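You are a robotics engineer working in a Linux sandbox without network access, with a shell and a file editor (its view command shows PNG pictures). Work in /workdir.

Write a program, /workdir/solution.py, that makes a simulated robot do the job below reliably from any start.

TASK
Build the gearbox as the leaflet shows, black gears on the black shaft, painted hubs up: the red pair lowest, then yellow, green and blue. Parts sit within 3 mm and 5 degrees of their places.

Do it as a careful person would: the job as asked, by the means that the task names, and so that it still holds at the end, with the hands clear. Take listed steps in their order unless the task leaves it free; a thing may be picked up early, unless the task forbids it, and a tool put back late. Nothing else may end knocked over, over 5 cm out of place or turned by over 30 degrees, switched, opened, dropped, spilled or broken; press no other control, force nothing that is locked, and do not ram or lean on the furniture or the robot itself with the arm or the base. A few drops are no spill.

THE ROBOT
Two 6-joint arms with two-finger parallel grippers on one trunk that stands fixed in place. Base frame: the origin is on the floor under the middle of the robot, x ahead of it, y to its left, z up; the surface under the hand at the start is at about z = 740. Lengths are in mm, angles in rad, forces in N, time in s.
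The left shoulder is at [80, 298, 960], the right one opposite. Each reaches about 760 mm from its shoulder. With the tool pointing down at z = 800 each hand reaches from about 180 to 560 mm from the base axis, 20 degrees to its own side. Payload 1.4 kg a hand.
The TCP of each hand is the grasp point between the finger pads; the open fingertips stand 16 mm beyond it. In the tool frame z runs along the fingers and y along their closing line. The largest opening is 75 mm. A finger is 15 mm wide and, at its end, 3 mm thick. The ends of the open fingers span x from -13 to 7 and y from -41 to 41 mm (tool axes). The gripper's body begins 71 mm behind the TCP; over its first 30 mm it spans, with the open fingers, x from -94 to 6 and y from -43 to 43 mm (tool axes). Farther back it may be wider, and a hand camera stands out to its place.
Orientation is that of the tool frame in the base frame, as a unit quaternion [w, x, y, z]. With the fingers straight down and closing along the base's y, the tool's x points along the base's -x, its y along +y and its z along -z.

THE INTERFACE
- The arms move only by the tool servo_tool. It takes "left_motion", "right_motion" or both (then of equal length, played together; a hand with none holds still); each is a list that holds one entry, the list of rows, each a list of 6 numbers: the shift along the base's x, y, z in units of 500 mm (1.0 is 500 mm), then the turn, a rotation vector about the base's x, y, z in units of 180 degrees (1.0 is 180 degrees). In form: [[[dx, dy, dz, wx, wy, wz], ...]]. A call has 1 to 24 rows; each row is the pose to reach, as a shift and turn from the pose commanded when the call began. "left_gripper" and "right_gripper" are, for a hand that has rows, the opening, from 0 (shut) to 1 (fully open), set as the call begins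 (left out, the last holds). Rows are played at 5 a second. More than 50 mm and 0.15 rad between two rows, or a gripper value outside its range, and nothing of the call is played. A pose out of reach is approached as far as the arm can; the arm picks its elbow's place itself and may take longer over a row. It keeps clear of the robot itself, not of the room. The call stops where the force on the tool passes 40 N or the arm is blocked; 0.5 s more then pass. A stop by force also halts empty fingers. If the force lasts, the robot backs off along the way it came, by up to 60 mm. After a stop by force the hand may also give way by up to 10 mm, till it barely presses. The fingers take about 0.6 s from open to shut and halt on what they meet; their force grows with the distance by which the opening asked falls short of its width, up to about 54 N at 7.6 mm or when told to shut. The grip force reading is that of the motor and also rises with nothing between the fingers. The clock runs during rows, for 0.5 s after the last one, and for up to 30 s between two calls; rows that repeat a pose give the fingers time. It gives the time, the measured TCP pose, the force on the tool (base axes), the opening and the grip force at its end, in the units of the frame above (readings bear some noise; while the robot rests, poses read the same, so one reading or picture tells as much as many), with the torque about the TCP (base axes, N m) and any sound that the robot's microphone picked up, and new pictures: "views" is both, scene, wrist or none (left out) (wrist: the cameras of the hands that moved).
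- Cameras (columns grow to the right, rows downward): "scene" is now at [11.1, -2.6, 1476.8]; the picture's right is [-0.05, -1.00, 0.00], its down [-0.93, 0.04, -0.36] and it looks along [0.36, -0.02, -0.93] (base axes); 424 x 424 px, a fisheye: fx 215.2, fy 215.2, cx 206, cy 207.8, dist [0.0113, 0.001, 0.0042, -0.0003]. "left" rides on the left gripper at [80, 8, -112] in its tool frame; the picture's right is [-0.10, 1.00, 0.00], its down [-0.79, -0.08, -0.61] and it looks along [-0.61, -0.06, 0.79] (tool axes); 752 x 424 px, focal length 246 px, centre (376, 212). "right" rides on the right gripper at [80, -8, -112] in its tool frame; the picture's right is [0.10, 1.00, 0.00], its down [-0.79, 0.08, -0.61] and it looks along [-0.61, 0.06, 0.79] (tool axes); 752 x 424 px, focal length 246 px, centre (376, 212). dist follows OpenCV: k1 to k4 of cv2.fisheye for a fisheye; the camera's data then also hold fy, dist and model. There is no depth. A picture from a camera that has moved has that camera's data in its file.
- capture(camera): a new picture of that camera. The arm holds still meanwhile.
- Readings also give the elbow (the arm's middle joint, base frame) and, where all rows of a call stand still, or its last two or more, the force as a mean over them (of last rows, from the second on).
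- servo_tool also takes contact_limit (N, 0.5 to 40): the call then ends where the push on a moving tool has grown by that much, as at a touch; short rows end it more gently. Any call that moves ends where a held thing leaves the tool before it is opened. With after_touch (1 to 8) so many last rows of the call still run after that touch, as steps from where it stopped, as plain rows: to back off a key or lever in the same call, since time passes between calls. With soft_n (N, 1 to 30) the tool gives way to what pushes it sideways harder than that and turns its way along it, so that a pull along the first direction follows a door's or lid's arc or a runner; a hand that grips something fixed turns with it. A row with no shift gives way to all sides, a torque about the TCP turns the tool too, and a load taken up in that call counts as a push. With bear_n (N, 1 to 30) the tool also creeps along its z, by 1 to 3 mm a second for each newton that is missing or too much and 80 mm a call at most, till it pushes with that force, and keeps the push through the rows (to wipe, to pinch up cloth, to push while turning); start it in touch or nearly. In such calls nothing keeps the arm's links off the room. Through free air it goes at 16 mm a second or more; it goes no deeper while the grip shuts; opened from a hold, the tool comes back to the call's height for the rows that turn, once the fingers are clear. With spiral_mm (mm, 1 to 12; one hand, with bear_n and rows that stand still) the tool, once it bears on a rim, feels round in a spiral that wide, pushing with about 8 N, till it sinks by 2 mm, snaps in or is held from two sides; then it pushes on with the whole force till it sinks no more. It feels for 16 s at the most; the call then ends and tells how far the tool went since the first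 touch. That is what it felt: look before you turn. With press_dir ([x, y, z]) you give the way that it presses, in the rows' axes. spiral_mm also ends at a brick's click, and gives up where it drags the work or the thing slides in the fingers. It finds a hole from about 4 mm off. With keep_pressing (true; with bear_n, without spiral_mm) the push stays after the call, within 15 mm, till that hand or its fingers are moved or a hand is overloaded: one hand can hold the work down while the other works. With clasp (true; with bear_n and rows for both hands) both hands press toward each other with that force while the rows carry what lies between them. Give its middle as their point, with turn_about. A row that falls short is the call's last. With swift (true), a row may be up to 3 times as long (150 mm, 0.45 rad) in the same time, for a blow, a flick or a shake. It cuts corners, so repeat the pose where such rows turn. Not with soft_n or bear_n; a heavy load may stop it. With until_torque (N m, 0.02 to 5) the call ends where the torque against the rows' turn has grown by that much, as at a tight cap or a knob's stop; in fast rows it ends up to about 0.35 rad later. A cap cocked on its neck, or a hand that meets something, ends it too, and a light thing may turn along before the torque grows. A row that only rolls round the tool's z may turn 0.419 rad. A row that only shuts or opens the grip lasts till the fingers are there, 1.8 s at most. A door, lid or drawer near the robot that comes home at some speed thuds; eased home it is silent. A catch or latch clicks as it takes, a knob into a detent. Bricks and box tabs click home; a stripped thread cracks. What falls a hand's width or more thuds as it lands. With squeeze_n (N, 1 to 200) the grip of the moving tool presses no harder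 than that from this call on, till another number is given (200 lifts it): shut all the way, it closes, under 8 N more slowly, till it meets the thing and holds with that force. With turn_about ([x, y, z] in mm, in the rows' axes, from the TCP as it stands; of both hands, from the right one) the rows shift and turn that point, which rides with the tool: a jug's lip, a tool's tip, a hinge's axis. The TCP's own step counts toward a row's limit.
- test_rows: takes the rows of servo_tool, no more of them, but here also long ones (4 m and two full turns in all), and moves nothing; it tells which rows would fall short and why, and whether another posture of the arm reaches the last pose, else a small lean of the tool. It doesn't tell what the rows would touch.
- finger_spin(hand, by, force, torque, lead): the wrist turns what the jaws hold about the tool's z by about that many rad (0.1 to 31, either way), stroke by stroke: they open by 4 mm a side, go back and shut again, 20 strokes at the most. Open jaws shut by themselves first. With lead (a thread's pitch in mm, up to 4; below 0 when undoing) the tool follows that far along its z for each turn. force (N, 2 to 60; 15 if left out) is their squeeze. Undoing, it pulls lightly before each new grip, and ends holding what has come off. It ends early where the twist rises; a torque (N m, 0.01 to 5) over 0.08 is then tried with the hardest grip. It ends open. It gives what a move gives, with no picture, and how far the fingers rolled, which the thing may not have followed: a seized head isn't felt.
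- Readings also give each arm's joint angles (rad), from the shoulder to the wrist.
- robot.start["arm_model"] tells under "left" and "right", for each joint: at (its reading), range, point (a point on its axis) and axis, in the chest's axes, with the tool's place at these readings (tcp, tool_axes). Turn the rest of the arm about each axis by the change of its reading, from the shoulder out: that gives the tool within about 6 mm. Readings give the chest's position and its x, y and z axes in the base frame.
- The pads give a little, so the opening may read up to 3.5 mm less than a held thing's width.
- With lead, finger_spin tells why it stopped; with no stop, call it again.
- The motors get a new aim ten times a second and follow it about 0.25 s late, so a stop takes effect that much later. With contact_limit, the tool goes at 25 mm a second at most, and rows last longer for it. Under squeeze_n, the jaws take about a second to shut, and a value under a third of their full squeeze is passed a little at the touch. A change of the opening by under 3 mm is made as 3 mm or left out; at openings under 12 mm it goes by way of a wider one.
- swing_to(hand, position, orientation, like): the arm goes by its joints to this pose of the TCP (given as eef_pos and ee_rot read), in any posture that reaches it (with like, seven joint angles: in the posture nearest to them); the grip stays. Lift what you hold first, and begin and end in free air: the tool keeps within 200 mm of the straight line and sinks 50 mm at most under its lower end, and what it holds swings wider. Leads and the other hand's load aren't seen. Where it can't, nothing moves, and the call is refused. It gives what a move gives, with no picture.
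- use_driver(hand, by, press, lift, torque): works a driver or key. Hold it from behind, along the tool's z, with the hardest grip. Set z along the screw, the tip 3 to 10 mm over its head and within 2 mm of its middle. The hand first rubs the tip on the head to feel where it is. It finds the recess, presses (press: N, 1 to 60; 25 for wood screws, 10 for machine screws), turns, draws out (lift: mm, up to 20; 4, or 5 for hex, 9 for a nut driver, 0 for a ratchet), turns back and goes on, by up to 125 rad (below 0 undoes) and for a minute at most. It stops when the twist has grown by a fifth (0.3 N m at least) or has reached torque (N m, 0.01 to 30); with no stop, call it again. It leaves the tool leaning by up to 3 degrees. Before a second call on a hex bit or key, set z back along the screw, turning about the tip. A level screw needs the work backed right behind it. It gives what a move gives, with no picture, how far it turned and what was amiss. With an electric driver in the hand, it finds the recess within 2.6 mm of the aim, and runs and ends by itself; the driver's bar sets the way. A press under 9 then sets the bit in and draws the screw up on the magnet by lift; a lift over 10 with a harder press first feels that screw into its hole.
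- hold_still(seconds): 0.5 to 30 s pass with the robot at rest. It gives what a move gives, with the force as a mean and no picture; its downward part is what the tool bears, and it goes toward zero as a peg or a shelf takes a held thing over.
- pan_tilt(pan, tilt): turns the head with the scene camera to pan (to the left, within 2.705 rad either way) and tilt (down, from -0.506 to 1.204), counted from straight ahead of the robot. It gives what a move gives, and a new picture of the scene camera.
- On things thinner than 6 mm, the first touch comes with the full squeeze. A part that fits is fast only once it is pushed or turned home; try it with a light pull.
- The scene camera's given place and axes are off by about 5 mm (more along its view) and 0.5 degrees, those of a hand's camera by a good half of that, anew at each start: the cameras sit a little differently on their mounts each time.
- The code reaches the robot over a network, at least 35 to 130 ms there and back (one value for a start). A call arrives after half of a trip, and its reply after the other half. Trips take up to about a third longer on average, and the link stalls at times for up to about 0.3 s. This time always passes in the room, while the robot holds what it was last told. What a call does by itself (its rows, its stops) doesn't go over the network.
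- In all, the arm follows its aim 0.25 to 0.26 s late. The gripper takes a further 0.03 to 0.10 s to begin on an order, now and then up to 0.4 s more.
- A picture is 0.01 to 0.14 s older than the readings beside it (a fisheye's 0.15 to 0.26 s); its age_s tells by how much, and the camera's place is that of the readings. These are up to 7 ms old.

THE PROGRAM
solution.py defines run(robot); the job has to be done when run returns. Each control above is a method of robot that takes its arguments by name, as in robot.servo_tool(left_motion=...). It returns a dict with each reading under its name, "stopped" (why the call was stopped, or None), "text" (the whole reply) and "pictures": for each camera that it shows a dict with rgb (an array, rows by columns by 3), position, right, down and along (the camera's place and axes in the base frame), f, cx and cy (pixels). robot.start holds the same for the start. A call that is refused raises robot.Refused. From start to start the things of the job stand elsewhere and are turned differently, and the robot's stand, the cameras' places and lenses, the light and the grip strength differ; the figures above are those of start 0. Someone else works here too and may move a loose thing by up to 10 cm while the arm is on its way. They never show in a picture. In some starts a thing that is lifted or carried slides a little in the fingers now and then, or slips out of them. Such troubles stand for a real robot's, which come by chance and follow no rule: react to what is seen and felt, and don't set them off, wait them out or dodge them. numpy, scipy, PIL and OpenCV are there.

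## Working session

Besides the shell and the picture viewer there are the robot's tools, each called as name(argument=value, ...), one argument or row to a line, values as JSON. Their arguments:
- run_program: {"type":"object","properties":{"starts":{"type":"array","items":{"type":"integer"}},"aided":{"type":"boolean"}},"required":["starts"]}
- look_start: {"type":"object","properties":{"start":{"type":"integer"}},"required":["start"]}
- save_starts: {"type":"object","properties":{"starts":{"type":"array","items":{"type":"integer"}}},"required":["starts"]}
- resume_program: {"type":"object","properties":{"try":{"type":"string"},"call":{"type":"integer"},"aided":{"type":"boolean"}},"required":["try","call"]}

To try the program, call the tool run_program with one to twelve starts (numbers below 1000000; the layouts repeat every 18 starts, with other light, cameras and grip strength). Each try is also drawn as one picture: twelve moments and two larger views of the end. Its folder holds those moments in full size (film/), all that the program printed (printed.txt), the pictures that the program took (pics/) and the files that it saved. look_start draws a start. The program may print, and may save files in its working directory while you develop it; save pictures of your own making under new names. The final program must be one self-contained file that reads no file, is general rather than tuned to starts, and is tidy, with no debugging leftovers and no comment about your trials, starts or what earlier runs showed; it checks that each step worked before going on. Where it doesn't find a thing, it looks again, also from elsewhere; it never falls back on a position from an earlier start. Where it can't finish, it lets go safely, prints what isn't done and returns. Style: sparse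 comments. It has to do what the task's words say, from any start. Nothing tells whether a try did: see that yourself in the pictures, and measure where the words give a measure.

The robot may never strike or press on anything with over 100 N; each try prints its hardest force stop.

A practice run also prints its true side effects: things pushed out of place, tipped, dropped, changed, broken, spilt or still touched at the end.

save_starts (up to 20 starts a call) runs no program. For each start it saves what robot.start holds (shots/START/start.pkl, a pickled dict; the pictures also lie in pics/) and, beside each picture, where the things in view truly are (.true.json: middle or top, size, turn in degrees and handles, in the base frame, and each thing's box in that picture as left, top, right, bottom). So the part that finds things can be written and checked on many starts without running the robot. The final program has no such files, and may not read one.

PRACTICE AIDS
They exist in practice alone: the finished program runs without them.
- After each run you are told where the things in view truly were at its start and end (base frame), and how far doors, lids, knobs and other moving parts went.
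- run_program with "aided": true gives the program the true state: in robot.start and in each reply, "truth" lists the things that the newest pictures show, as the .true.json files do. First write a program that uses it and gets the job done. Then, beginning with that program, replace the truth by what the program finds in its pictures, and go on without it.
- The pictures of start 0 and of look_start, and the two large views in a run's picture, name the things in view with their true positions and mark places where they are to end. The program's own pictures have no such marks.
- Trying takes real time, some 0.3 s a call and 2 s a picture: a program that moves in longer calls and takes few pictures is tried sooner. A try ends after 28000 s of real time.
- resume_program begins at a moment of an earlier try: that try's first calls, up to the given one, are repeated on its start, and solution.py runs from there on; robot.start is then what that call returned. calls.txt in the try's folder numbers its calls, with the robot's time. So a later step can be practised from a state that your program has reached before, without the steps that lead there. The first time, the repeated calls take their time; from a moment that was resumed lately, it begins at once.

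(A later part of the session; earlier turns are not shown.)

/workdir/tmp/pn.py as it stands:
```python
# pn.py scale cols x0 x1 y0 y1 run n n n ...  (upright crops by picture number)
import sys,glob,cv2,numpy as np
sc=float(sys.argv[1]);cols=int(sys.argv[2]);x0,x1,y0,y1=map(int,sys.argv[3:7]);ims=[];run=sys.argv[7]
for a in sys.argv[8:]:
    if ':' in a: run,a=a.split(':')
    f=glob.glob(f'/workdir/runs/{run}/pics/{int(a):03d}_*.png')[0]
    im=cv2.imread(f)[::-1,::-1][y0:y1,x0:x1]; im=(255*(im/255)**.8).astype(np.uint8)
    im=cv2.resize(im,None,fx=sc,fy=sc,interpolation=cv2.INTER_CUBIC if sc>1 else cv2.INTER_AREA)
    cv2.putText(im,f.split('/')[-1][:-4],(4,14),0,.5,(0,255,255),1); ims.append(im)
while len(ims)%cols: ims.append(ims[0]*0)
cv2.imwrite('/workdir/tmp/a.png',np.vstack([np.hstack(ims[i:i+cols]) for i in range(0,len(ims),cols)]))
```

View /workdir/tmp/a.png

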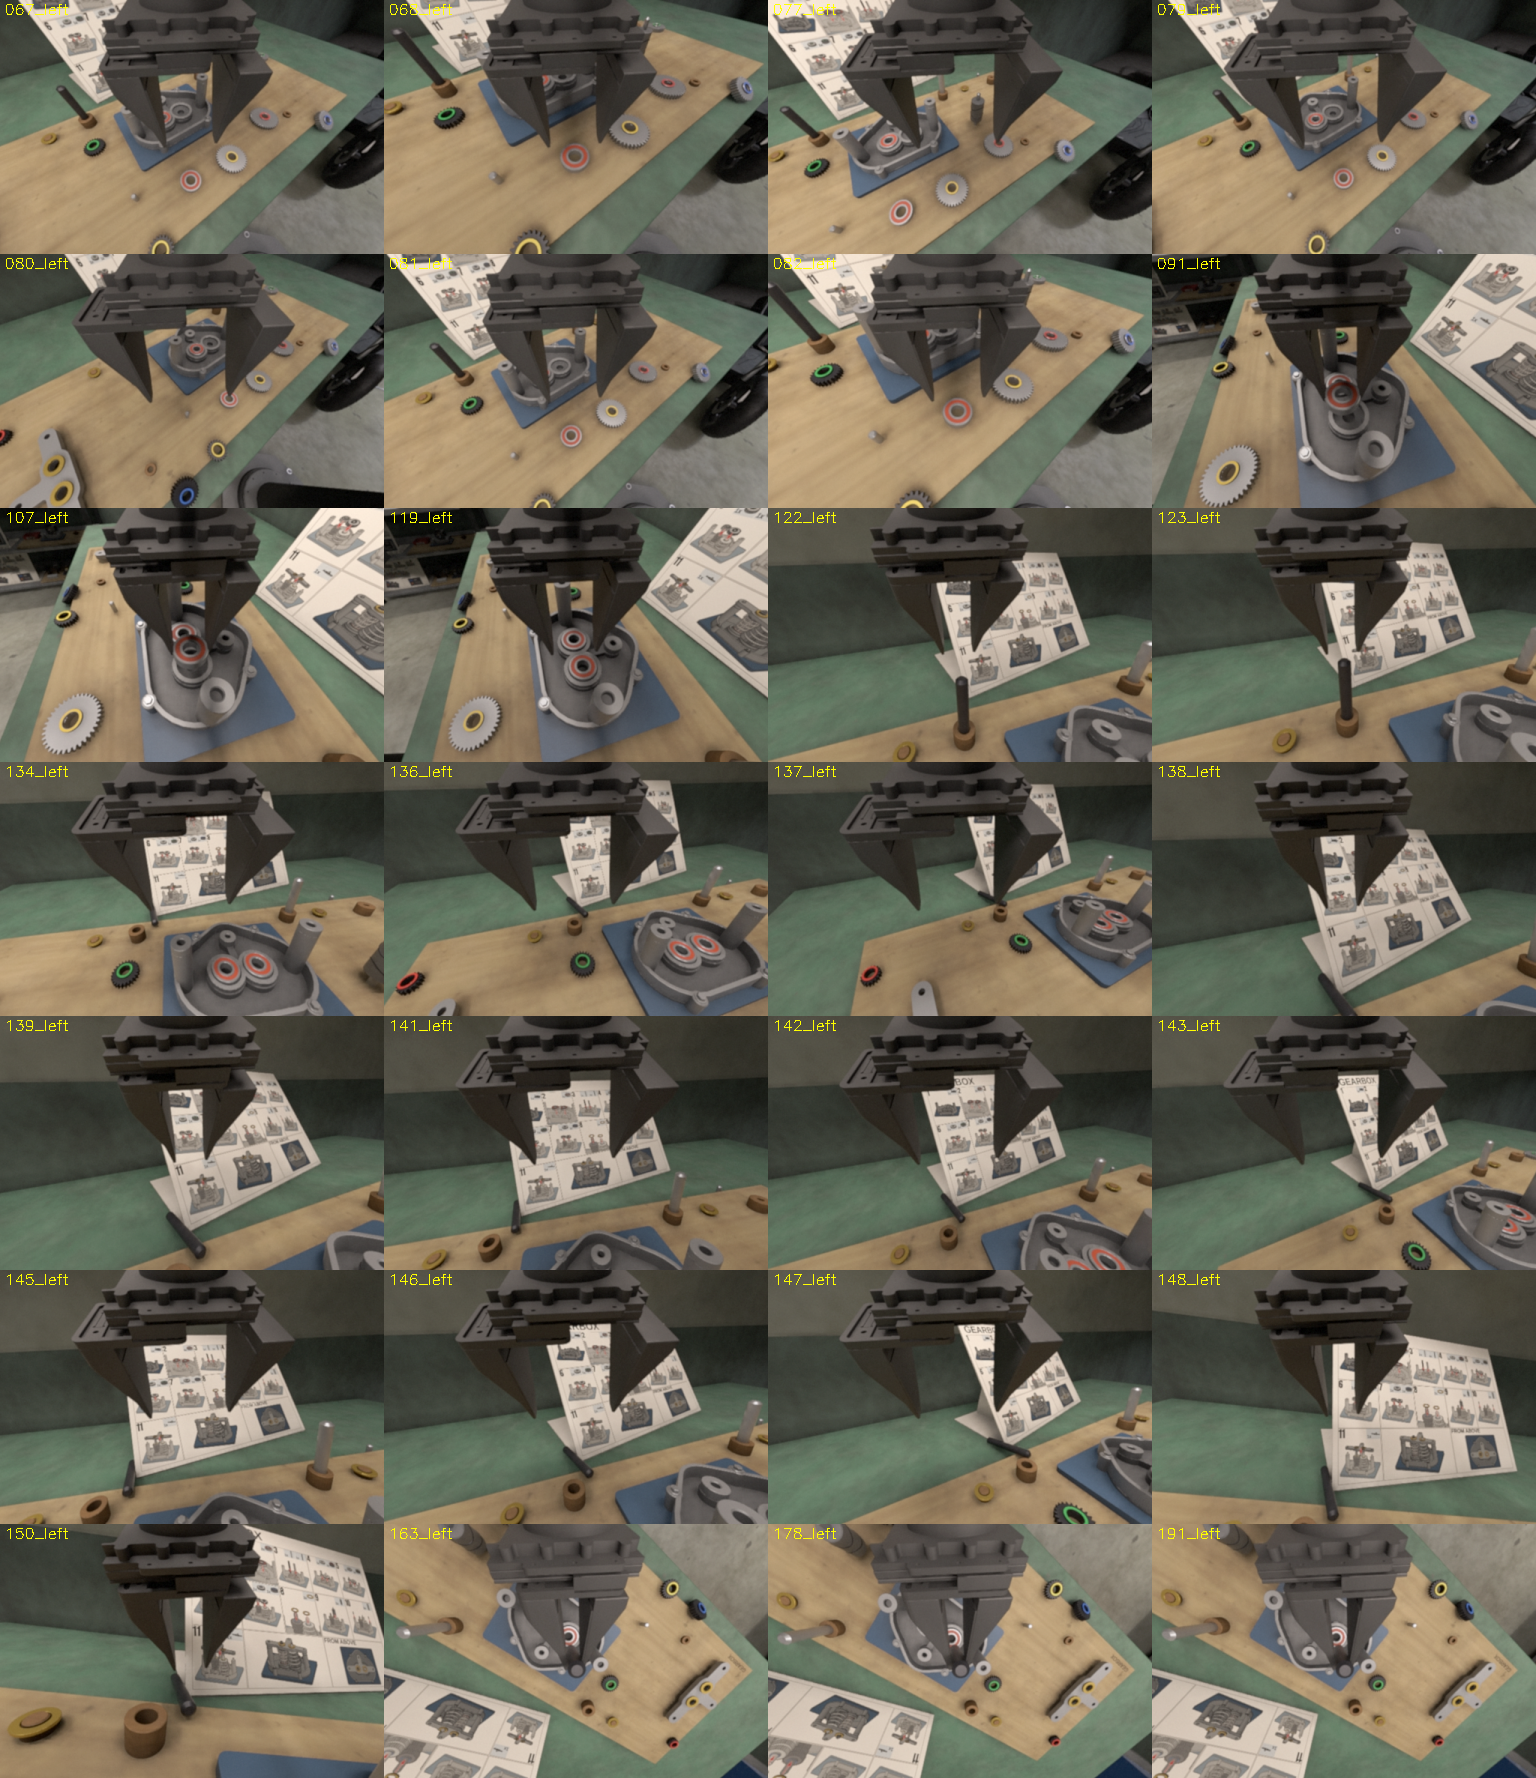

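run_program(
  starts=[17320,93457,141421,264575,331662,447213,529150,616441,700143,812403,866025,974679],
)

```text
start 17320: the program ran to its end; ended at 1074 s after 479 calls; force stops 0; side effects: none; picture: runs/049_start17320/film.png
truly, at the start (base frame, mm): ball bearing middle [520.0, 231.0, 759.0], turned -176.0 degrees; main shaft middle [674.0, 160.0, 804.0], turned -90.0 degrees; dowel pin middle [407.0, 211.0, 765.0], turned -169.0 degrees; ball bearing middle [382.0, -4.0, 755.0], turned -179.0 degrees; output shaft middle [674.0, -140.0, 801.0], turned -90.0 degrees; dowel pin middle [454.0, 19.0, 765.0], turned 35.0 degrees; smallest black gear middle [437.0, 278.0, 760.0], turned 83.0 degrees; largest silver gear middle [524.0, -339.0, 760.0], turned -43.0 degrees; small black gear middle [709.0, 372.0, 760.0], turned 76.0 degrees; large silver gear middle [384.0, -242.0, 759.0], turned -26.0 degrees; large black gear middle [544.0, 167.0, 760.0], turned 47.0 degrees; small silver gear middle [624.0, -296.0, 760.0], turned 59.0 degrees; largest black gear middle [410.0, 96.0, 760.0], turned -117.0 degrees; smallest silver gear middle [734.0, -351.0, 754.0], turned 105.0 degrees; shift drum middle [460.0, -188.0, 799.0], turned 44.0 degrees; end plate middle [509.0, 361.0, 770.0], turned 0.0 degrees
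truly, at the end (base frame, mm): main shaft middle [570.0, 31.0, 818.0], turned -104.0 degrees; dowel pin middle [570.0, -64.0, 846.0], turned 169.0 degrees; output shaft middle [569.0, -12.0, 815.0], turned -80.0 degrees; dowel pin middle [569.0, 84.0, 846.0], turned 47.0 degrees; largest silver gear middle [569.0, -12.0, 795.0], turned 25.0 degrees; large silver gear middle [569.0, -12.0, 808.0], turned 49.0 degrees; large black gear middle [569.0, 31.0, 821.0], turned 32.0 degrees; small silver gear middle [569.0, -11.0, 821.0], turned 110.0 degrees; largest black gear middle [569.0, 31.0, 834.0], turned -115.0 degrees; smallest silver gear middle [569.0, -11.0, 834.0], turned 154.0 degrees; shift drum middle [619.0, 10.0, 814.0], turned 68.0 degrees; end plate middle [590.0, 10.0, 851.0], turned -90.0 degrees
Setback: the dowel pin is not where it was seen
The gearbox is built.

start 93457: the program ran to its end; ended at 1042 s after 460 calls; force stops 0; side effects: none; picture: runs/049_start93457/film.png
truly, at the start (base frame, mm): ball bearing middle [384.0, -34.0, 759.0], turned -76.0 degrees; main shaft middle [624.0, 60.0, 804.0], turned -90.0 degrees; dowel pin middle [484.0, 145.0, 765.0], turned -2.0 degrees; ball bearing middle [375.0, -168.0, 759.0], turned 155.0 degrees; output shaft middle [624.0, -240.0, 801.0], turned -90.0 degrees; thrust washer middle [624.0, -315.0, 763.0], turned -90.0 degrees; dowel pin middle [325.0, -338.0, 751.0], turned -61.0 degrees; smallest black gear middle [431.0, 342.0, 752.0], turned 178.0 degrees; largest silver gear middle [506.0, -414.0, 760.0], turned 102.0 degrees; small black gear middle [448.0, 50.0, 760.0], turned 76.0 degrees; large silver gear middle [345.0, -395.0, 760.0], turned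 36.0 degrees; large black gear middle [586.0, 281.0, 760.0], turned -38.0 degrees; small silver gear middle [681.0, -432.0, 756.0], turned -70.0 degrees; largest black gear middle [354.0, 47.0, 760.0], turned -36.0 degrees; smallest silver gear middle [327.0, -243.0, 755.0], turned 15.0 degrees; shift drum middle [585.0, -503.0, 799.0], turned 4.0 degrees
truly, at the end (base frame, mm): ball bearing middle [519.0, -69.0, 783.0], turned 163.0 degrees; main shaft middle [519.0, -69.0, 818.0], turned -115.0 degrees; output shaft middle [519.0, -111.0, 815.0], turned -81.0 degrees; dowel pin middle [519.0, -164.0, 846.0], turned -38.0 degrees; smallest black gear middle [519.0, -69.0, 795.0], turned 38.0 degrees; largest silver gear middle [519.0, -111.0, 795.0], turned -179.0 degrees; small black gear middle [519.0, -69.0, 808.0], turned 104.0 degrees; large silver gear middle [519.0, -110.0, 808.0], turned 120.0 degrees; large black gear middle [519.0, -69.0, 821.0], turned -91.0 degrees; small silver gear middle [519.0, -111.0, 821.0], turned 29.0 degrees; largest black gear middle [519.0, -69.0, 834.0], turned -49.0 degrees; smallest silver gear middle [519.0, -110.0, 834.0], turned 63.0 degrees; shift drum middle [569.0, -90.0, 815.0], turned 33.0 degrees; end plate middle [540.0, -90.0, 851.0], turned -90.0 degrees
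Setback: stopped in row 6 (right hand): the held thing left the tool
Setback: stopped in row 4 (right hand): the held thing left the tool
Setback: stopped in row 6 (right hand): the held thing left the tool
The gearbox is built.

start 141421: the program ran to its end; ended at 933 s after 413 calls; force stops 0; side effects: none; picture: runs/049_start141421/film.png
truly, at the start (base frame, mm): ball bearing middle [521.0, 94.0, 759.0], turned -28.0 degrees; main shaft middle [624.0, 60.0, 804.0], turned -90.0 degrees; dowel pin middle [377.0, 21.0, 765.0], turned -159.0 degrees; ball bearing middle [462.0, -241.0, 759.0], turned 30.0 degrees; output shaft middle [624.0, -240.0, 801.0], turned -90.0 degrees; thrust washer middle [624.0, -315.0, 763.0], turned -90.0 degrees; dowel pin middle [480.0, -450.0, 765.0], turned 8.0 degrees; smallest black gear middle [572.0, 103.0, 760.0], turned 10.0 degrees; largest silver gear middle [538.0, -432.0, 760.0], turned 164.0 degrees; small black gear middle [640.0, 216.0, 760.0], turned -88.0 degrees; large silver gear middle [404.0, -80.0, 760.0], turned 147.0 degrees; large black gear middle [458.0, 57.0, 760.0], turned 12.0 degrees; small silver gear middle [531.0, -230.0, 760.0], turned -176.0 degrees; largest black gear middle [332.0, 165.0, 757.0], turned -66.0 degrees; smallest silver gear middle [444.0, -323.0, 760.0], turned 114.0 degrees; shift drum middle [354.0, -337.0, 799.0], turned -76.0 degrees
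truly, at the end (base frame, mm): ball bearing middle [519.0, -69.0, 783.0], turned -46.0 degrees; main shaft middle [519.0, -69.0, 818.0], turned -110.0 degrees; thrust washer middle [519.0, -69.0, 842.0], turned -112.0 degrees; output shaft middle [519.0, -111.0, 815.0], turned -80.0 degrees; thrust washer middle [520.0, -111.0, 842.0], turned -70.0 degrees; dowel pin middle [519.0, -164.0, 846.0], turned 43.0 degrees; smallest black gear middle [519.0, -69.0, 795.0], turned 12.0 degrees; largest silver gear middle [519.0, -111.0, 795.0], turned -117.0 degrees; small black gear middle [519.0, -69.0, 808.0], turned -92.0 degrees; large silver gear middle [519.0, -111.0, 808.0], turned -178.0 degrees; large black gear middle [519.0, -69.0, 821.0], turned 13.0 degrees; small silver gear middle [519.0, -111.0, 821.0], turned -60.0 degrees; largest black gear middle [519.0, -69.0, 834.0], turned -21.0 degrees; smallest silver gear middle [519.0, -111.0, 834.0], turned 172.0 degrees; shift drum middle [569.0, -90.0, 814.0], turned -61.0 degrees; end plate middle [540.0, -90.0, 851.0], turned -90.0 degrees
The gearbox is built.

start 264575: the program ran to its end; ended at 988 s after 435 calls; force stops 0; side effects: none; picture: runs/049_start264575/film.png
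truly, at the start (base frame, mm): ball bearing middle [551.0, 193.0, 759.0], turned -103.0 degrees; main shaft middle [624.0, 110.0, 804.0], turned -90.0 degrees; dowel pin middle [558.0, 148.0, 765.0], turned 84.0 degrees; ball bearing middle [334.0, -241.0, 756.0], turned 60.0 degrees; output shaft middle [624.0, -190.0, 801.0], turned -90.0 degrees; thrust washer middle [624.0, -265.0, 763.0], turned -90.0 degrees; dowel pin middle [582.0, -435.0, 765.0], turned 156.0 degrees; smallest black gear middle [371.0, 173.0, 760.0], turned -164.0 degrees; largest silver gear middle [331.0, -326.0, 758.0], turned -127.0 degrees; small black gear middle [470.0, 241.0, 760.0], turned -94.0 degrees; large silver gear middle [331.0, -146.0, 757.0], turned -27.0 degrees; large black gear middle [605.0, 361.0, 760.0], turned 100.0 degrees; small silver gear middle [637.0, -429.0, 760.0], turned -172.0 degrees; largest black gear middle [459.0, 183.0, 760.0], turned -120.0 degrees; smallest silver gear middle [473.0, -384.0, 760.0], turned 83.0 degrees; shift drum middle [541.0, -392.0, 799.0], turned 25.0 degrees
truly, at the end (base frame, mm): ball bearing middle [519.0, -19.0, 783.0], turned 17.0 degrees; main shaft middle [519.0, -19.0, 818.0], turned -110.0 degrees; dowel pin middle [519.0, 34.0, 846.0], turned 76.0 degrees; output shaft middle [519.0, -61.0, 815.0], turned -70.0 degrees; dowel pin middle [519.0, -114.0, 846.0], turned -168.0 degrees; smallest black gear middle [519.0, -19.0, 795.0], turned 138.0 degrees; largest silver gear middle [519.0, -61.0, 795.0], turned -71.0 degrees; small black gear middle [519.0, -19.0, 808.0], turned -169.0 degrees; large silver gear middle [519.0, -61.0, 808.0], turned 10.0 degrees; large black gear middle [519.0, -19.0, 821.0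], turned 41.0 degrees; small silver gear middle [519.0, -61.0, 821.0], turned -126.0 degrees; largest black gear middle [519.0, -19.0, 834.0], turned -142.0 degrees; smallest silver gear middle [519.0, -61.0, 834.0], turned 141.0 degrees; shift drum middle [569.0, -40.0, 814.0], turned 80.0 degrees; end plate middle [540.0, -41.0, 851.0], turned -90.0 degrees
Setback: stopped in row 6 (left hand): the held thing left the tool
The gearbox is built.

start 331662: the program ran to its end; ended at 931 s after 418 calls; force stops 0; side effects: none; picture: runs/049_start331662/film.png
truly, at the start (base frame, mm): ball bearing middle [358.0, 46.0, 759.0], turned 48.0 degrees; main shaft middle [624.0, 60.0, 804.0], turned -90.0 degrees; dowel pin middle [433.0, 170.0, 765.0], turned -71.0 degrees; ball bearing middle [519.0, -343.0, 759.0], turned -150.0 degrees; output shaft middle [624.0, -240.0, 801.0], turned -90.0 degrees; thrust washer middle [624.0, -315.0, 763.0], turned -90.0 degrees; dowel pin middle [643.0, -360.0, 765.0], turned -86.0 degrees; smallest black gear middle [639.0, 269.0, 760.0], turned 118.0 degrees; largest silver gear middle [328.0, -270.0, 757.0], turned 65.0 degrees; small black gear middle [424.0, 130.0, 760.0], turned 58.0 degrees; large silver gear middle [454.0, -439.0, 760.0], turned 23.0 degrees; large black gear middle [403.0, -21.0, 760.0], turned -125.0 degrees; small silver gear middle [334.0, -372.0, 758.0], turned -79.0 degrees; largest black gear middle [543.0, 94.0, 760.0], turned -124.0 degrees; smallest silver gear middle [350.0, -89.0, 760.0], turned -112.0 degrees; shift drum middle [539.0, -451.0, 799.0], turned 8.0 degrees
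truly, at the end (base frame, mm): ball bearing middle [519.0, -69.0, 783.0], turned -81.0 degrees; main shaft middle [519.0, -69.0, 818.0], turned -110.0 degrees; thrust washer middle [519.0, -69.0, 842.0], turned -111.0 degrees; output shaft middle [519.0, -111.0, 815.0], turned -69.0 degrees; dowel pin middle [519.0, -164.0, 846.0], turned -69.0 degrees; smallest black gear middle [519.0, -69.0, 795.0], turned 119.0 degrees; largest silver gear middle [519.0, -111.0, 795.0], turned 138.0 degrees; small black gear middle [519.0, -69.0, 808.0], turned 101.0 degrees; large silver gear middle [519.0, -111.0, 808.0], turned 109.0 degrees; large black gear middle [519.0, -69.0, 821.0], turned -113.0 degrees; small silver gear middle [519.0, -111.0, 821.0], turned -19.0 degrees; largest black gear middle [519.0, -69.0, 834.0], turned -142.0 degrees; smallest silver gear middle [519.0, -111.0, 834.0], turned -100.0 degrees; shift drum middle [569.0, -90.0, 814.0], turned 40.0 degrees; end plate middle [540.0, -90.0, 851.0], turned -90.0 degrees
Setback: stopped in row 6 (right hand): the held thing left the tool
Setback: stopped in row 15 (left hand): the held thing left the tool
The gearbox is built.

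start 447213: the program ran to its end; ended at 1056 s after 470 calls; force stops 0; side effects: none; picture: runs/049_start447213/film.png
truly, at the start (base frame, mm): ball bearing middle [515.0, 299.0, 759.0], turned -179.0 degrees; main shaft middle [624.0, 210.0, 804.0], turned -90.0 degrees; dowel pin middle [529.0, 250.0, 765.0], turned -44.0 degrees; ball bearing middle [505.0, -291.0, 759.0], turned 168.0 degrees; output shaft middle [624.0, -90.0, 801.0], turned -90.0 degrees; smallest black gear middle [306.0, 303.0, 746.0], turned 93.0 degrees; largest silver gear middle [391.0, -40.0, 760.0], turned 51.0 degrees; small black gear middle [582.0, 229.0, 760.0], turned 73.0 degrees; large silver gear middle [517.0, -144.0, 760.0], turned 173.0 degrees; large black gear middle [347.0, 125.0, 760.0], turned -72.0 degrees; small silver gear middle [326.0, -148.0, 755.0], turned 171.0 degrees; largest black gear middle [406.0, 140.0, 760.0], turned 91.0 degrees; smallest silver gear middle [628.0, -229.0, 760.0], turned 2.0 degrees; shift drum middle [391.0, -228.0, 799.0], turned -23.0 degrees; end plate middle [459.0, 411.0, 770.0], turned 0.0 degrees
truly, at the end (base frame, mm): main shaft middle [519.0, 81.0, 818.0], turned -110.0 degrees; dowel pin middle [519.0, 134.0, 846.0], turned -59.0 degrees; output shaft middle [519.0, 39.0, 815.0], turned -70.0 degrees; dowel pin middle [519.0, -14.0, 846.0], turned 34.0 degrees; largest silver gear middle [519.0, 39.0, 795.0], turned 79.0 degrees; small black gear middle [519.0, 81.0, 808.0], turned 21.0 degrees; large silver gear middle [519.0, 39.0, 808.0], turned -128.0 degrees; large black gear middle [520.0, 81.0, 821.0], turned -89.0 degrees; small silver gear middle [520.0, 39.0, 821.0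], turned -148.0 degrees; largest black gear middle [520.0, 81.0, 834.0], turned 72.0 degrees; smallest silver gear middle [520.0, 39.0, 834.0], turned 22.0 degrees; shift drum middle [569.0, 60.0, 815.0], turned 8.0 degrees; end plate middle [541.0, 60.0, 851.0], turned -90.0 degrees
Setback: stopped in row 7 (left hand): the held thing left the tool
Setback: the black gear with the green hub has moved
Setback: the dowel pin has moved
Setback: the dowel pin is not where it was seen
The gearbox is built.

start 529150: the program ran to its end; ended at 991 s after 469 calls; force stops 0; side effects: none; picture: runs/049_start529150/film.png
truly, at the start (base frame, mm): ball bearing middle [520.0, 231.0, 759.0], turned -176.0 degrees; main shaft middle [674.0, 160.0, 804.0], turned -90.0 degrees; thrust washer middle [674.0, 235.0, 763.0], turned -90.0 degrees; dowel pin middle [407.0, 211.0, 765.0], turned -169.0 degrees; ball bearing middle [382.0, -4.0, 755.0], turned -179.0 degrees; output shaft middle [674.0, -140.0, 801.0], turned -90.0 degrees; thrust washer middle [674.0, -215.0, 763.0], turned -90.0 degrees; dowel pin middle [454.0, 19.0, 765.0], turned 35.0 degrees; smallest black gear middle [437.0, 278.0, 760.0], turned 83.0 degrees; largest silver gear middle [524.0, -339.0, 760.0], turned -43.0 degrees; small black gear middle [709.0, 372.0, 760.0], turned 76.0 degrees; large silver gear middle [384.0, -242.0, 759.0], turned -26.0 degrees; large black gear middle [544.0, 167.0, 760.0], turned 47.0 degrees; small silver gear middle [624.0, -296.0, 760.0], turned 59.0 degrees; largest black gear middle [410.0, 96.0, 760.0], turned -117.0 degrees; smallest silver gear middle [734.0, -351.0, 754.0], turned 105.0 degrees
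truly, at the end (base frame, mm): main shaft middle [570.0, 31.0, 818.0], turned -110.0 degrees; dowel pin middle [570.0, 84.0, 846.0], turned -171.0 degrees; output shaft middle [569.0, -11.0, 815.0], turned -79.0 degrees; dowel pin middle [569.0, -64.0, 846.0], turned 16.0 degrees; largest silver gear middle [570.0, -12.0, 795.0], turned 23.0 degrees; large silver gear middle [570.0, -11.0, 808.0], turned 48.0 degrees; large black gear middle [570.0, 31.0, 821.0], turned 14.0 degrees; small silver gear middle [570.0, -11.0, 821.0], turned 109.0 degrees; largest black gear middle [569.0, 31.0, 834.0], turned -112.0 degrees; smallest silver gear middle [570.0, -11.0, 834.0], turned 156.0 degrees; shift drum middle [620.0, 10.0, 814.0], turned 66.0 degrees; end plate middle [591.0, 10.0, 851.0], turned -90.0 degrees
The gearbox is built.

start 616441: the program ran to its end; ended at 970 s after 357 calls; force stops 0; side effects: none; picture: runs/049_start616441/film.png
truly, at the start (base frame, mm): ball bearing middle [521.0, 94.0, 759.0], turned -28.0 degrees; main shaft middle [624.0, 60.0, 804.0], turned -90.0 degrees; dowel pin middle [377.0, 21.0, 765.0], turned -159.0 degrees; ball bearing middle [462.0, -241.0, 759.0], turned 30.0 degrees; output shaft middle [624.0, -240.0, 801.0], turned -90.0 degrees; thrust washer middle [624.0, -315.0, 763.0], turned -90.0 degrees; dowel pin middle [480.0, -450.0, 765.0], turned 8.0 degrees; smallest black gear middle [572.0, 103.0, 760.0], turned 10.0 degrees; largest silver gear middle [538.0, -432.0, 760.0], turned 164.0 degrees; small black gear middle [640.0, 216.0, 760.0], turned -88.0 degrees; large silver gear middle [404.0, -80.0, 760.0], turned 147.0 degrees; large black gear middle [458.0, 57.0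, 760.0], turned 12.0 degrees; small silver gear middle [531.0, -230.0, 760.0], turned -176.0 degrees; largest black gear middle [332.0, 165.0, 757.0], turned -66.0 degrees; smallest silver gear middle [444.0, -323.0, 760.0], turned 114.0 degrees; shift drum middle [354.0, -337.0, 799.0], turned -76.0 degrees
truly, at the end (base frame, mm): ball bearing middle [519.0, -69.0, 783.0], turned -44.0 degrees; main shaft middle [519.0, -69.0, 818.0], turned -110.0 degrees; thrust washer middle [624.0, 135.0, 763.0], turned -90.0 degrees; output shaft middle [519.0, -111.0, 815.0], turned -78.0 degrees; thrust washer middle [624.0, -315.0, 763.0], turned -90.0 degrees; dowel pin middle [480.0, -450.0, 765.0], turned 8.0 degrees; smallest black gear middle [519.0, -69.0, 795.0], turned 11.0 degrees; largest silver gear middle [519.0, -111.0, 795.0], turned -119.0 degrees; small black gear middle [519.0, -69.0, 808.0], turned -77.0 degrees; large silver gear middle [519.0, -111.0, 808.0], turned -176.0 degrees; large black gear middle [519.0, -69.0, 821.0], turned 14.0 degrees; small silver gear middle [493.0, -142.0, 791.0], turned -14.0 degrees; largest black gear middle [332.0, 165.0, 756.0], turned -66.0 degrees; smallest silver gear middle [444.0, -323.0, 760.0], turned 114.0 degrees; shift drum middle [354.0, -337.0, 799.0], turned -76.0 degrees; end plate middle [459.0, 261.0, 770.0], turned 0.0 degrees
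Setback: the ball bearing has moved
Setback: stopped in row 8 (left hand): the held thing left the tool
Setback: stopped in row 16 (right hand): the held thing left the tool
Setback: the silver gear with the green hub is not where it was seen
Setback: no silver gear with the green hub is in sight
Setback: no silver gear with the green hub is in sight
Setback: the silver gear with the green hub is not where it was seen
Setback: no silver gear with the green hub is in sight
Setback: the silver gear with the green hub is not where it was seen
Setback: the silver gear with the green hub is not where it was seen
Setback: the silver gear with the green hub is not where it was seen
Not fitted (the silver gear with the green hub is not where it was seen): silver gear with the green hub, black gear with the blue hub, silver gear with the blue hub, thrust washer, thrust washer, shift drum, dowel pin, dowel pin, end plate

start 700143: the program ran to its end; ended at 907 s after 408 calls; force stops 0; side effects: none; picture: runs/049_start700143/film.png
truly, at the start (base frame, mm): ball bearing middle [560.0, 248.0, 759.0], turned -56.0 degrees; main shaft middle [624.0, 160.0, 804.0], turned -90.0 degrees; thrust washer middle [624.0, 235.0, 763.0], turned -90.0 degrees; dowel pin middle [434.0, 100.0, 765.0], turned 78.0 degrees; ball bearing middle [362.0, -13.0, 759.0], turned 121.0 degrees; output shaft middle [624.0, -140.0, 801.0], turned -90.0 degrees; thrust washer middle [624.0, -215.0, 763.0], turned -90.0 degrees; dowel pin middle [392.0, 31.0, 765.0], turned 103.0 degrees; smallest black gear middle [356.0, 280.0, 760.0], turned 133.0 degrees; largest silver gear middle [425.0, -325.0, 760.0], turned 137.0 degrees; small black gear middle [331.0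, 183.0, 755.0], turned 93.0 degrees; large silver gear middle [549.0, -155.0, 760.0], turned -90.0 degrees; large black gear middle [374.0, 101.0, 760.0], turned 51.0 degrees; small silver gear middle [458.0, -199.0, 760.0], turned -164.0 degrees; largest black gear middle [433.0, 198.0, 760.0], turned 1.0 degrees; smallest silver gear middle [346.0, -256.0, 760.0], turned -169.0 degrees
truly, at the end (base frame, mm): main shaft middle [519.0, 31.0, 818.0], turned -110.0 degrees; dowel pin middle [519.0, 84.0, 846.0], turned 74.0 degrees; output shaft middle [519.0, -11.0, 815.0], turned -71.0 degrees; dowel pin middle [519.0, -64.0, 846.0], turned 82.0 degrees; largest silver gear middle [519.0, -11.0, 795.0], turned -149.0 degrees; large silver gear middle [519.0, -11.0, 808.0], turned -46.0 degrees; large black gear middle [519.0, 31.0, 821.0], turned 30.0 degrees; small silver gear middle [519.0, -11.0, 821.0], turned -131.0 degrees; largest black gear middle [519.0, 31.0, 834.0], turned -31.0 degrees; smallest silver gear middle [519.0, -11.0, 834.0], turned -128.0 degrees; shift drum middle [569.0, 10.0, 814.0], turned -146.0 degrees; end plate middle [541.0, 10.0, 851.0], turned -90.0 degrees
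Setback: stopped in row 6 (left hand): the held thing left the tool
Setback: stopped in row 6 (right hand): the held thing left the tool
The gearbox is built.

start 812403: the program ran to its end; ended at 1085 s after 482 calls; force stops 0; side effects: none; picture: runs/049_start812403/film.png
truly, at the start (base frame, mm): ball bearing middle [415.0, 136.0, 759.0], turned 14.0 degrees; main shaft middle [624.0, 110.0, 804.0], turned -90.0 degrees; dowel pin middle [475.0, 139.0, 765.0], turned -99.0 degrees; ball bearing middle [395.0, -376.0, 759.0], turned -1.0 degrees; output shaft middle [624.0, -190.0, 801.0], turned -90.0 degrees; thrust washer middle [624.0, -265.0, 763.0], turned -90.0 degrees; dowel pin middle [400.0, -72.0, 765.0], turned -159.0 degrees; smallest black gear middle [302.0, 192.0, 746.0], turned 88.0 degrees; largest silver gear middle [580.0, -434.0, 760.0], turned -148.0 degrees; small black gear middle [347.0, 28.0, 760.0], turned -15.0 degrees; large silver gear middle [402.0, -208.0, 760.0], turned 168.0 degrees; large black gear middle [601.0, 293.0, 760.0], turned -18.0 degrees; small silver gear middle [564.0, -230.0, 760.0], turned -138.0 degrees; largest black gear middle [572.0, 217.0, 760.0], turned 20.0 degrees; smallest silver gear middle [659.0, -77.0, 760.0], turned -7.0 degrees; shift drum middle [490.0, -381.0, 799.0], turned 66.0 degrees
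truly, at the end (base frame, mm): ball bearing middle [520.0, -19.0, 783.0], turned -130.0 degrees; main shaft middle [520.0, -19.0, 818.0], turned -100.0 degrees; dowel pin middle [520.0, 34.0, 846.0], turned -113.0 degrees; output shaft middle [520.0, -61.0, 815.0], turned -71.0 degrees; dowel pin middle [520.0, -114.0, 846.0], turned -170.0 degrees; smallest black gear middle [520.0, -19.0, 795.0], turned -90.0 degrees; largest silver gear middle [519.0, -61.0, 795.0], turned -75.0 degrees; small black gear middle [520.0, -19.0, 808.0], turned -28.0 degrees; large silver gear middle [519.0, -61.0, 808.0], turned -140.0 degrees; large black gear middle [520.0, -19.0, 821.0], turned -62.0 degrees; small silver gear middle [519.0, -61.0, 821.0], turned -94.0 degrees; largest black gear middle [520.0, -19.0, 834.0], turned -8.0 degrees; smallest silver gear middle [520.0, -61.0, 834.0], turned 3.0 degrees; shift drum middle [569.0, -40.0, 814.0], turned 118.0 degrees; end plate middle [541.0, -40.0, 851.0], turned -90.0 degrees
Setback: stopped in row 12 (right hand): the held thing left the tool
Setback: stopped in row 6 (left hand): the held thing left the tool
Setback: stopped in row 6 (left hand): the held thing left the tool
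The gearbox is built.

start 866025: the program ran to its end; ended at 917 s after 404 calls; force stops 0; side effects: none; picture: runs/049_start866025/film.png
truly, at the start (base frame, mm): ball bearing middle [415.0, 136.0, 759.0], turned 14.0 degrees; main shaft middle [624.0, 110.0, 804.0], turned -90.0 degrees; dowel pin middle [475.0, 139.0, 765.0], turned -99.0 degrees; ball bearing middle [395.0, -376.0, 759.0], turned -1.0 degrees; output shaft middle [624.0, -190.0, 801.0], turned -90.0 degrees; thrust washer middle [624.0, -265.0, 763.0], turned -90.0 degrees; dowel pin middle [400.0, -72.0, 765.0], turned -159.0 degrees; smallest black gear middle [302.0, 192.0, 746.0], turned 88.0 degrees; largest silver gear middle [580.0, -434.0, 760.0], turned -148.0 degrees; small black gear middle [347.0, 28.0, 760.0], turned -15.0 degrees; large silver gear middle [402.0, -208.0, 760.0], turned 168.0 degrees; large black gear middle [601.0, 293.0, 760.0], turned -18.0 degrees; small silver gear middle [564.0, -230.0, 760.0], turned -138.0 degrees; largest black gear middle [572.0, 217.0, 760.0], turned 20.0 degrees; smallest silver gear middle [659.0, -77.0, 760.0], turned -7.0 degrees; shift drum middle [490.0, -381.0, 799.0], turned 66.0 degrees
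truly, at the end (base frame, mm): ball bearing middle [519.0, -19.0, 783.0], turned -126.0 degrees; main shaft middle [519.0, -19.0, 818.0], turned -110.0 degrees; dowel pin middle [519.0, 34.0, 846.0], turned -106.0 degrees; output shaft middle [519.0, -61.0, 815.0], turned -70.0 degrees; dowel pin middle [519.0, -114.0, 846.0], turned -166.0 degrees; smallest black gear middle [519.0, -19.0, 795.0], turned -18.0 degrees; largest silver gear middle [519.0, -61.0, 795.0], turned -73.0 degrees; small black gear middle [519.0, -19.0, 808.0], turned -43.0 degrees; large silver gear middle [519.0, -61.0, 808.0], turned -141.0 degrees; large black gear middle [519.0, -19.0, 821.0], turned -73.0 degrees; small silver gear middle [519.0, -61.0, 821.0], turned -92.0 degrees; largest black gear middle [519.0, -19.0, 834.0], turned -6.0 degrees; smallest silver gear middle [519.0, -60.0, 834.0], turned 5.0 degrees; shift drum middle [569.0, -40.0, 814.0], turned 124.0 degrees; end plate middle [541.0, -40.0, 851.0], turned -90.0 degrees
Setback: the black gear with the yellow hub has moved
The gearbox is built.

start 974679: the program ran to its end; ended at 918 s after 401 calls; force stops 0; side effects: none; picture: runs/049_start974679/film.png
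truly, at the start (base frame, mm): ball bearing middle [560.0, 248.0, 759.0], turned -56.0 degrees; main shaft middle [624.0, 160.0, 804.0], turned -90.0 degrees; thrust washer middle [624.0, 235.0, 763.0], turned -90.0 degrees; dowel pin middle [434.0, 100.0, 765.0], turned 78.0 degrees; ball bearing middle [362.0, -13.0, 759.0], turned 121.0 degrees; output shaft middle [624.0, -140.0, 801.0], turned -90.0 degrees; dowel pin middle [392.0, 31.0, 765.0], turned 103.0 degrees; smallest black gear middle [356.0, 280.0, 760.0], turned 133.0 degrees; largest silver gear middle [425.0, -325.0, 760.0], turned 137.0 degrees; small black gear middle [331.0, 183.0, 755.0], turned 93.0 degrees; large silver gear middle [549.0, -155.0, 760.0], turned -90.0 degrees; large black gear middle [374.0, 101.0, 760.0], turned 51.0 degrees; small silver gear middle [458.0, -199.0, 760.0], turned -164.0 degrees; largest black gear middle [433.0, 198.0, 760.0], turned 1.0 degrees; smallest silver gear middle [346.0, -256.0, 760.0], turned -169.0 degrees; shift drum middle [527.0, -310.0, 799.0], turned 165.0 degrees
truly, at the end (base frame, mm): main shaft middle [519.0, 31.0, 818.0], turned -110.0 degrees; dowel pin middle [519.0, 84.0, 846.0], turned 74.0 degrees; output shaft middle [519.0, -11.0, 815.0], turned -70.0 degrees; dowel pin middle [519.0, -64.0, 846.0], turned 91.0 degrees; largest silver gear middle [519.0, -11.0, 795.0], turned -151.0 degrees; large silver gear middle [519.0, -11.0, 808.0], turned -43.0 degrees; large black gear middle [519.0, 31.0, 821.0], turned 31.0 degrees; small silver gear middle [519.0, -11.0, 821.0], turned -125.0 degrees; largest black gear middle [519.0, 32.0, 834.0], turned -22.0 degrees; smallest silver gear middle [519.0, -11.0, 834.0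], turned -128.0 degrees; shift drum middle [569.0, 10.0, 814.0], turned 179.0 degrees; end plate middle [541.0, 10.0, 851.0], turned -90.0 degrees
Setback: the silver gear with the yellow hub has moved
Setback: stopped in row 6 (right hand): the held thing left the tool
The gearbox is built.
```

```bash
cd /workdir; r=616441; ls runs/049_start$r/pics/*.png | sed 's/.*pics\///; s/.png//; s/_left/L/; s/_right/R/' | sort -n | tr '\n' ' '; echo; sed -n 215,262p runs/049_start$r/calls.txt | awk '{printf "%s:%s ",$1,$2}'
```

```text
000L 000R 000_scene 004_scene 005R 006R 008R 009R 011R 012R 015L 017L 018L 020L 021L 023L 027R 029R 038R 044R 047R 049R 051R 052R 054R 055R 057R 065R 073R 077L 078L 086L 097L 100R 102R 114R 124R 128L 129L 136L 148L 152R 153R 159R 169R 172R 173R 174R 176L 177L 184L 187R 189R 190R 193L 194L 201L 206L 210R 211R 217R 229R 231R 232R 241R 251R 253R 254R 262R 266R 267R 268R 270L 271L 272L 273L 275R 277R 278R 279R 280R 281R 282R 284L 285L 286L 288L 290R 291R 292R 293R 295L 296L 297L 299L 301R 302R 303R 304R 306L 307L 309L 310L 312R 313R 314R 315R 317L 318L 319L 321L 323R 324R 325R 326R 328L 329L 330L 331L 335R 336R 337R 338R 339R 340R 341R 343L 344L 345L 346L 349R 350R 351R 352R 354L 355L 356L 357L 359R 360R 362R 363R 365L 366L 367L 368L 371R 372R 373R 374R 375R 377R 378R 380L 381L 382L 383L 386R 387R 388R 389R 390R 391R 392R 395L 396L 397L 398L 400R 401R 402R 403R 404R 405R 406R 
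215:523.6 216:525.2 217:526.8 218:527.5 219:528.9 220:530.9 221:532.7 222:534.5 223:538.7 224:539.9 225:540.7 226:543.5 227:545.1 228:546.8 229:551.5 230:555.5 231:558.9 232:561.6 233:564.4 234:568.3 235:571.5 236:574.9 237:577.8 238:580.6 239:586.3 240:587.9 241:589.6 242:593.0 243:597.2 244:600.7 245:603.3 246:606.2 247:610.0 248:613.2 249:616.7 250:619.5 251:622.4 252:627.7 253:631.5 254:634.4 255:637.2 256:640.3 257:643.9 258:646.9 259:649.7 260:652.4 261:655.7 262:663.4 
```

View /workdir/runs/049_start616441/film.png

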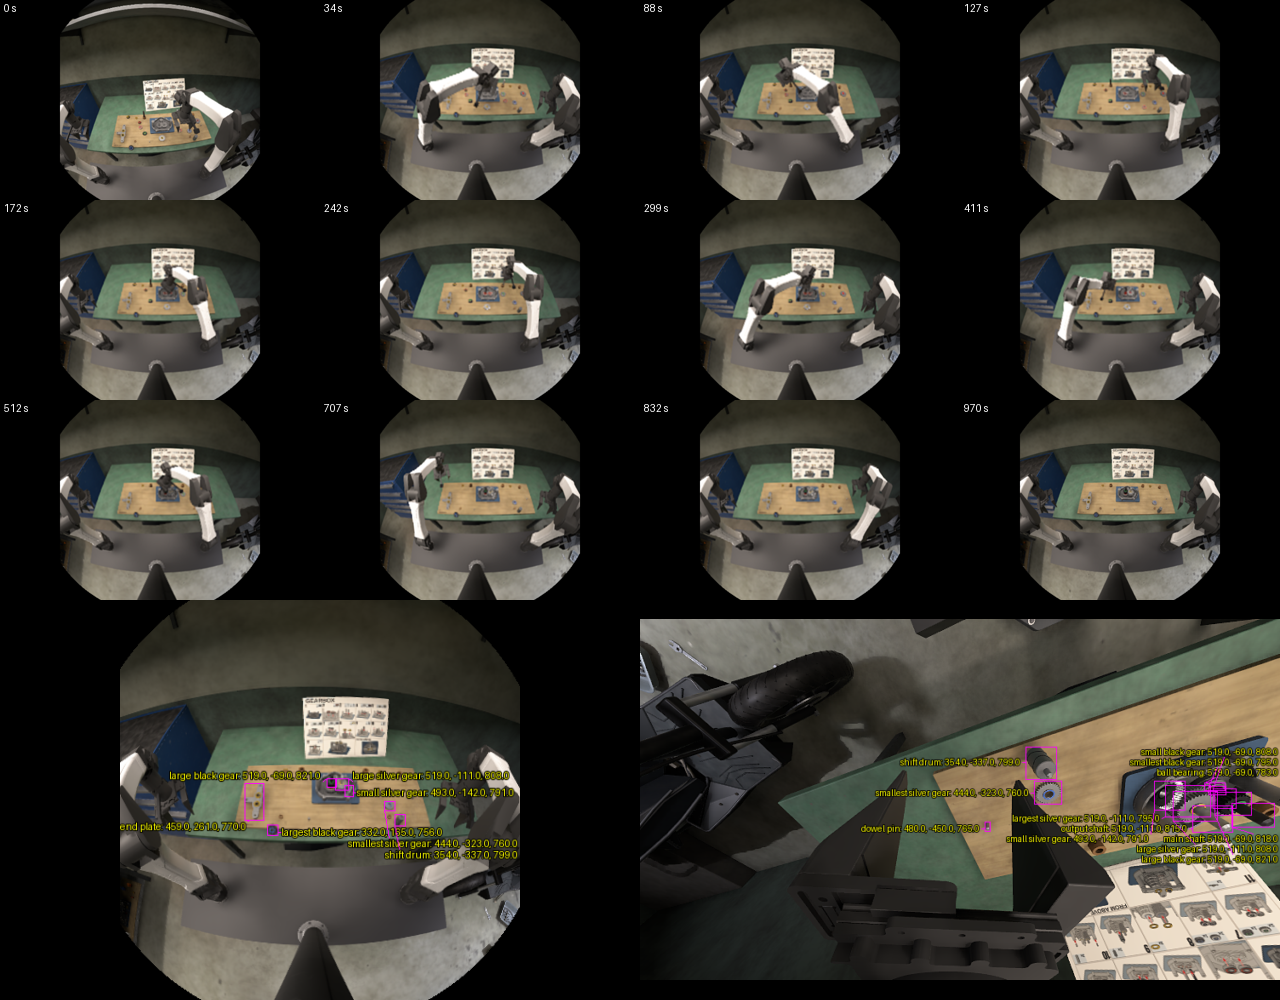

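```bash
cd /workdir && python3 tmp/pn.py 1 4 180 580 124 424 049_start616441 253 254 262 266 267 268 270 273 275 280 281 282
```

```text
(no output)
```

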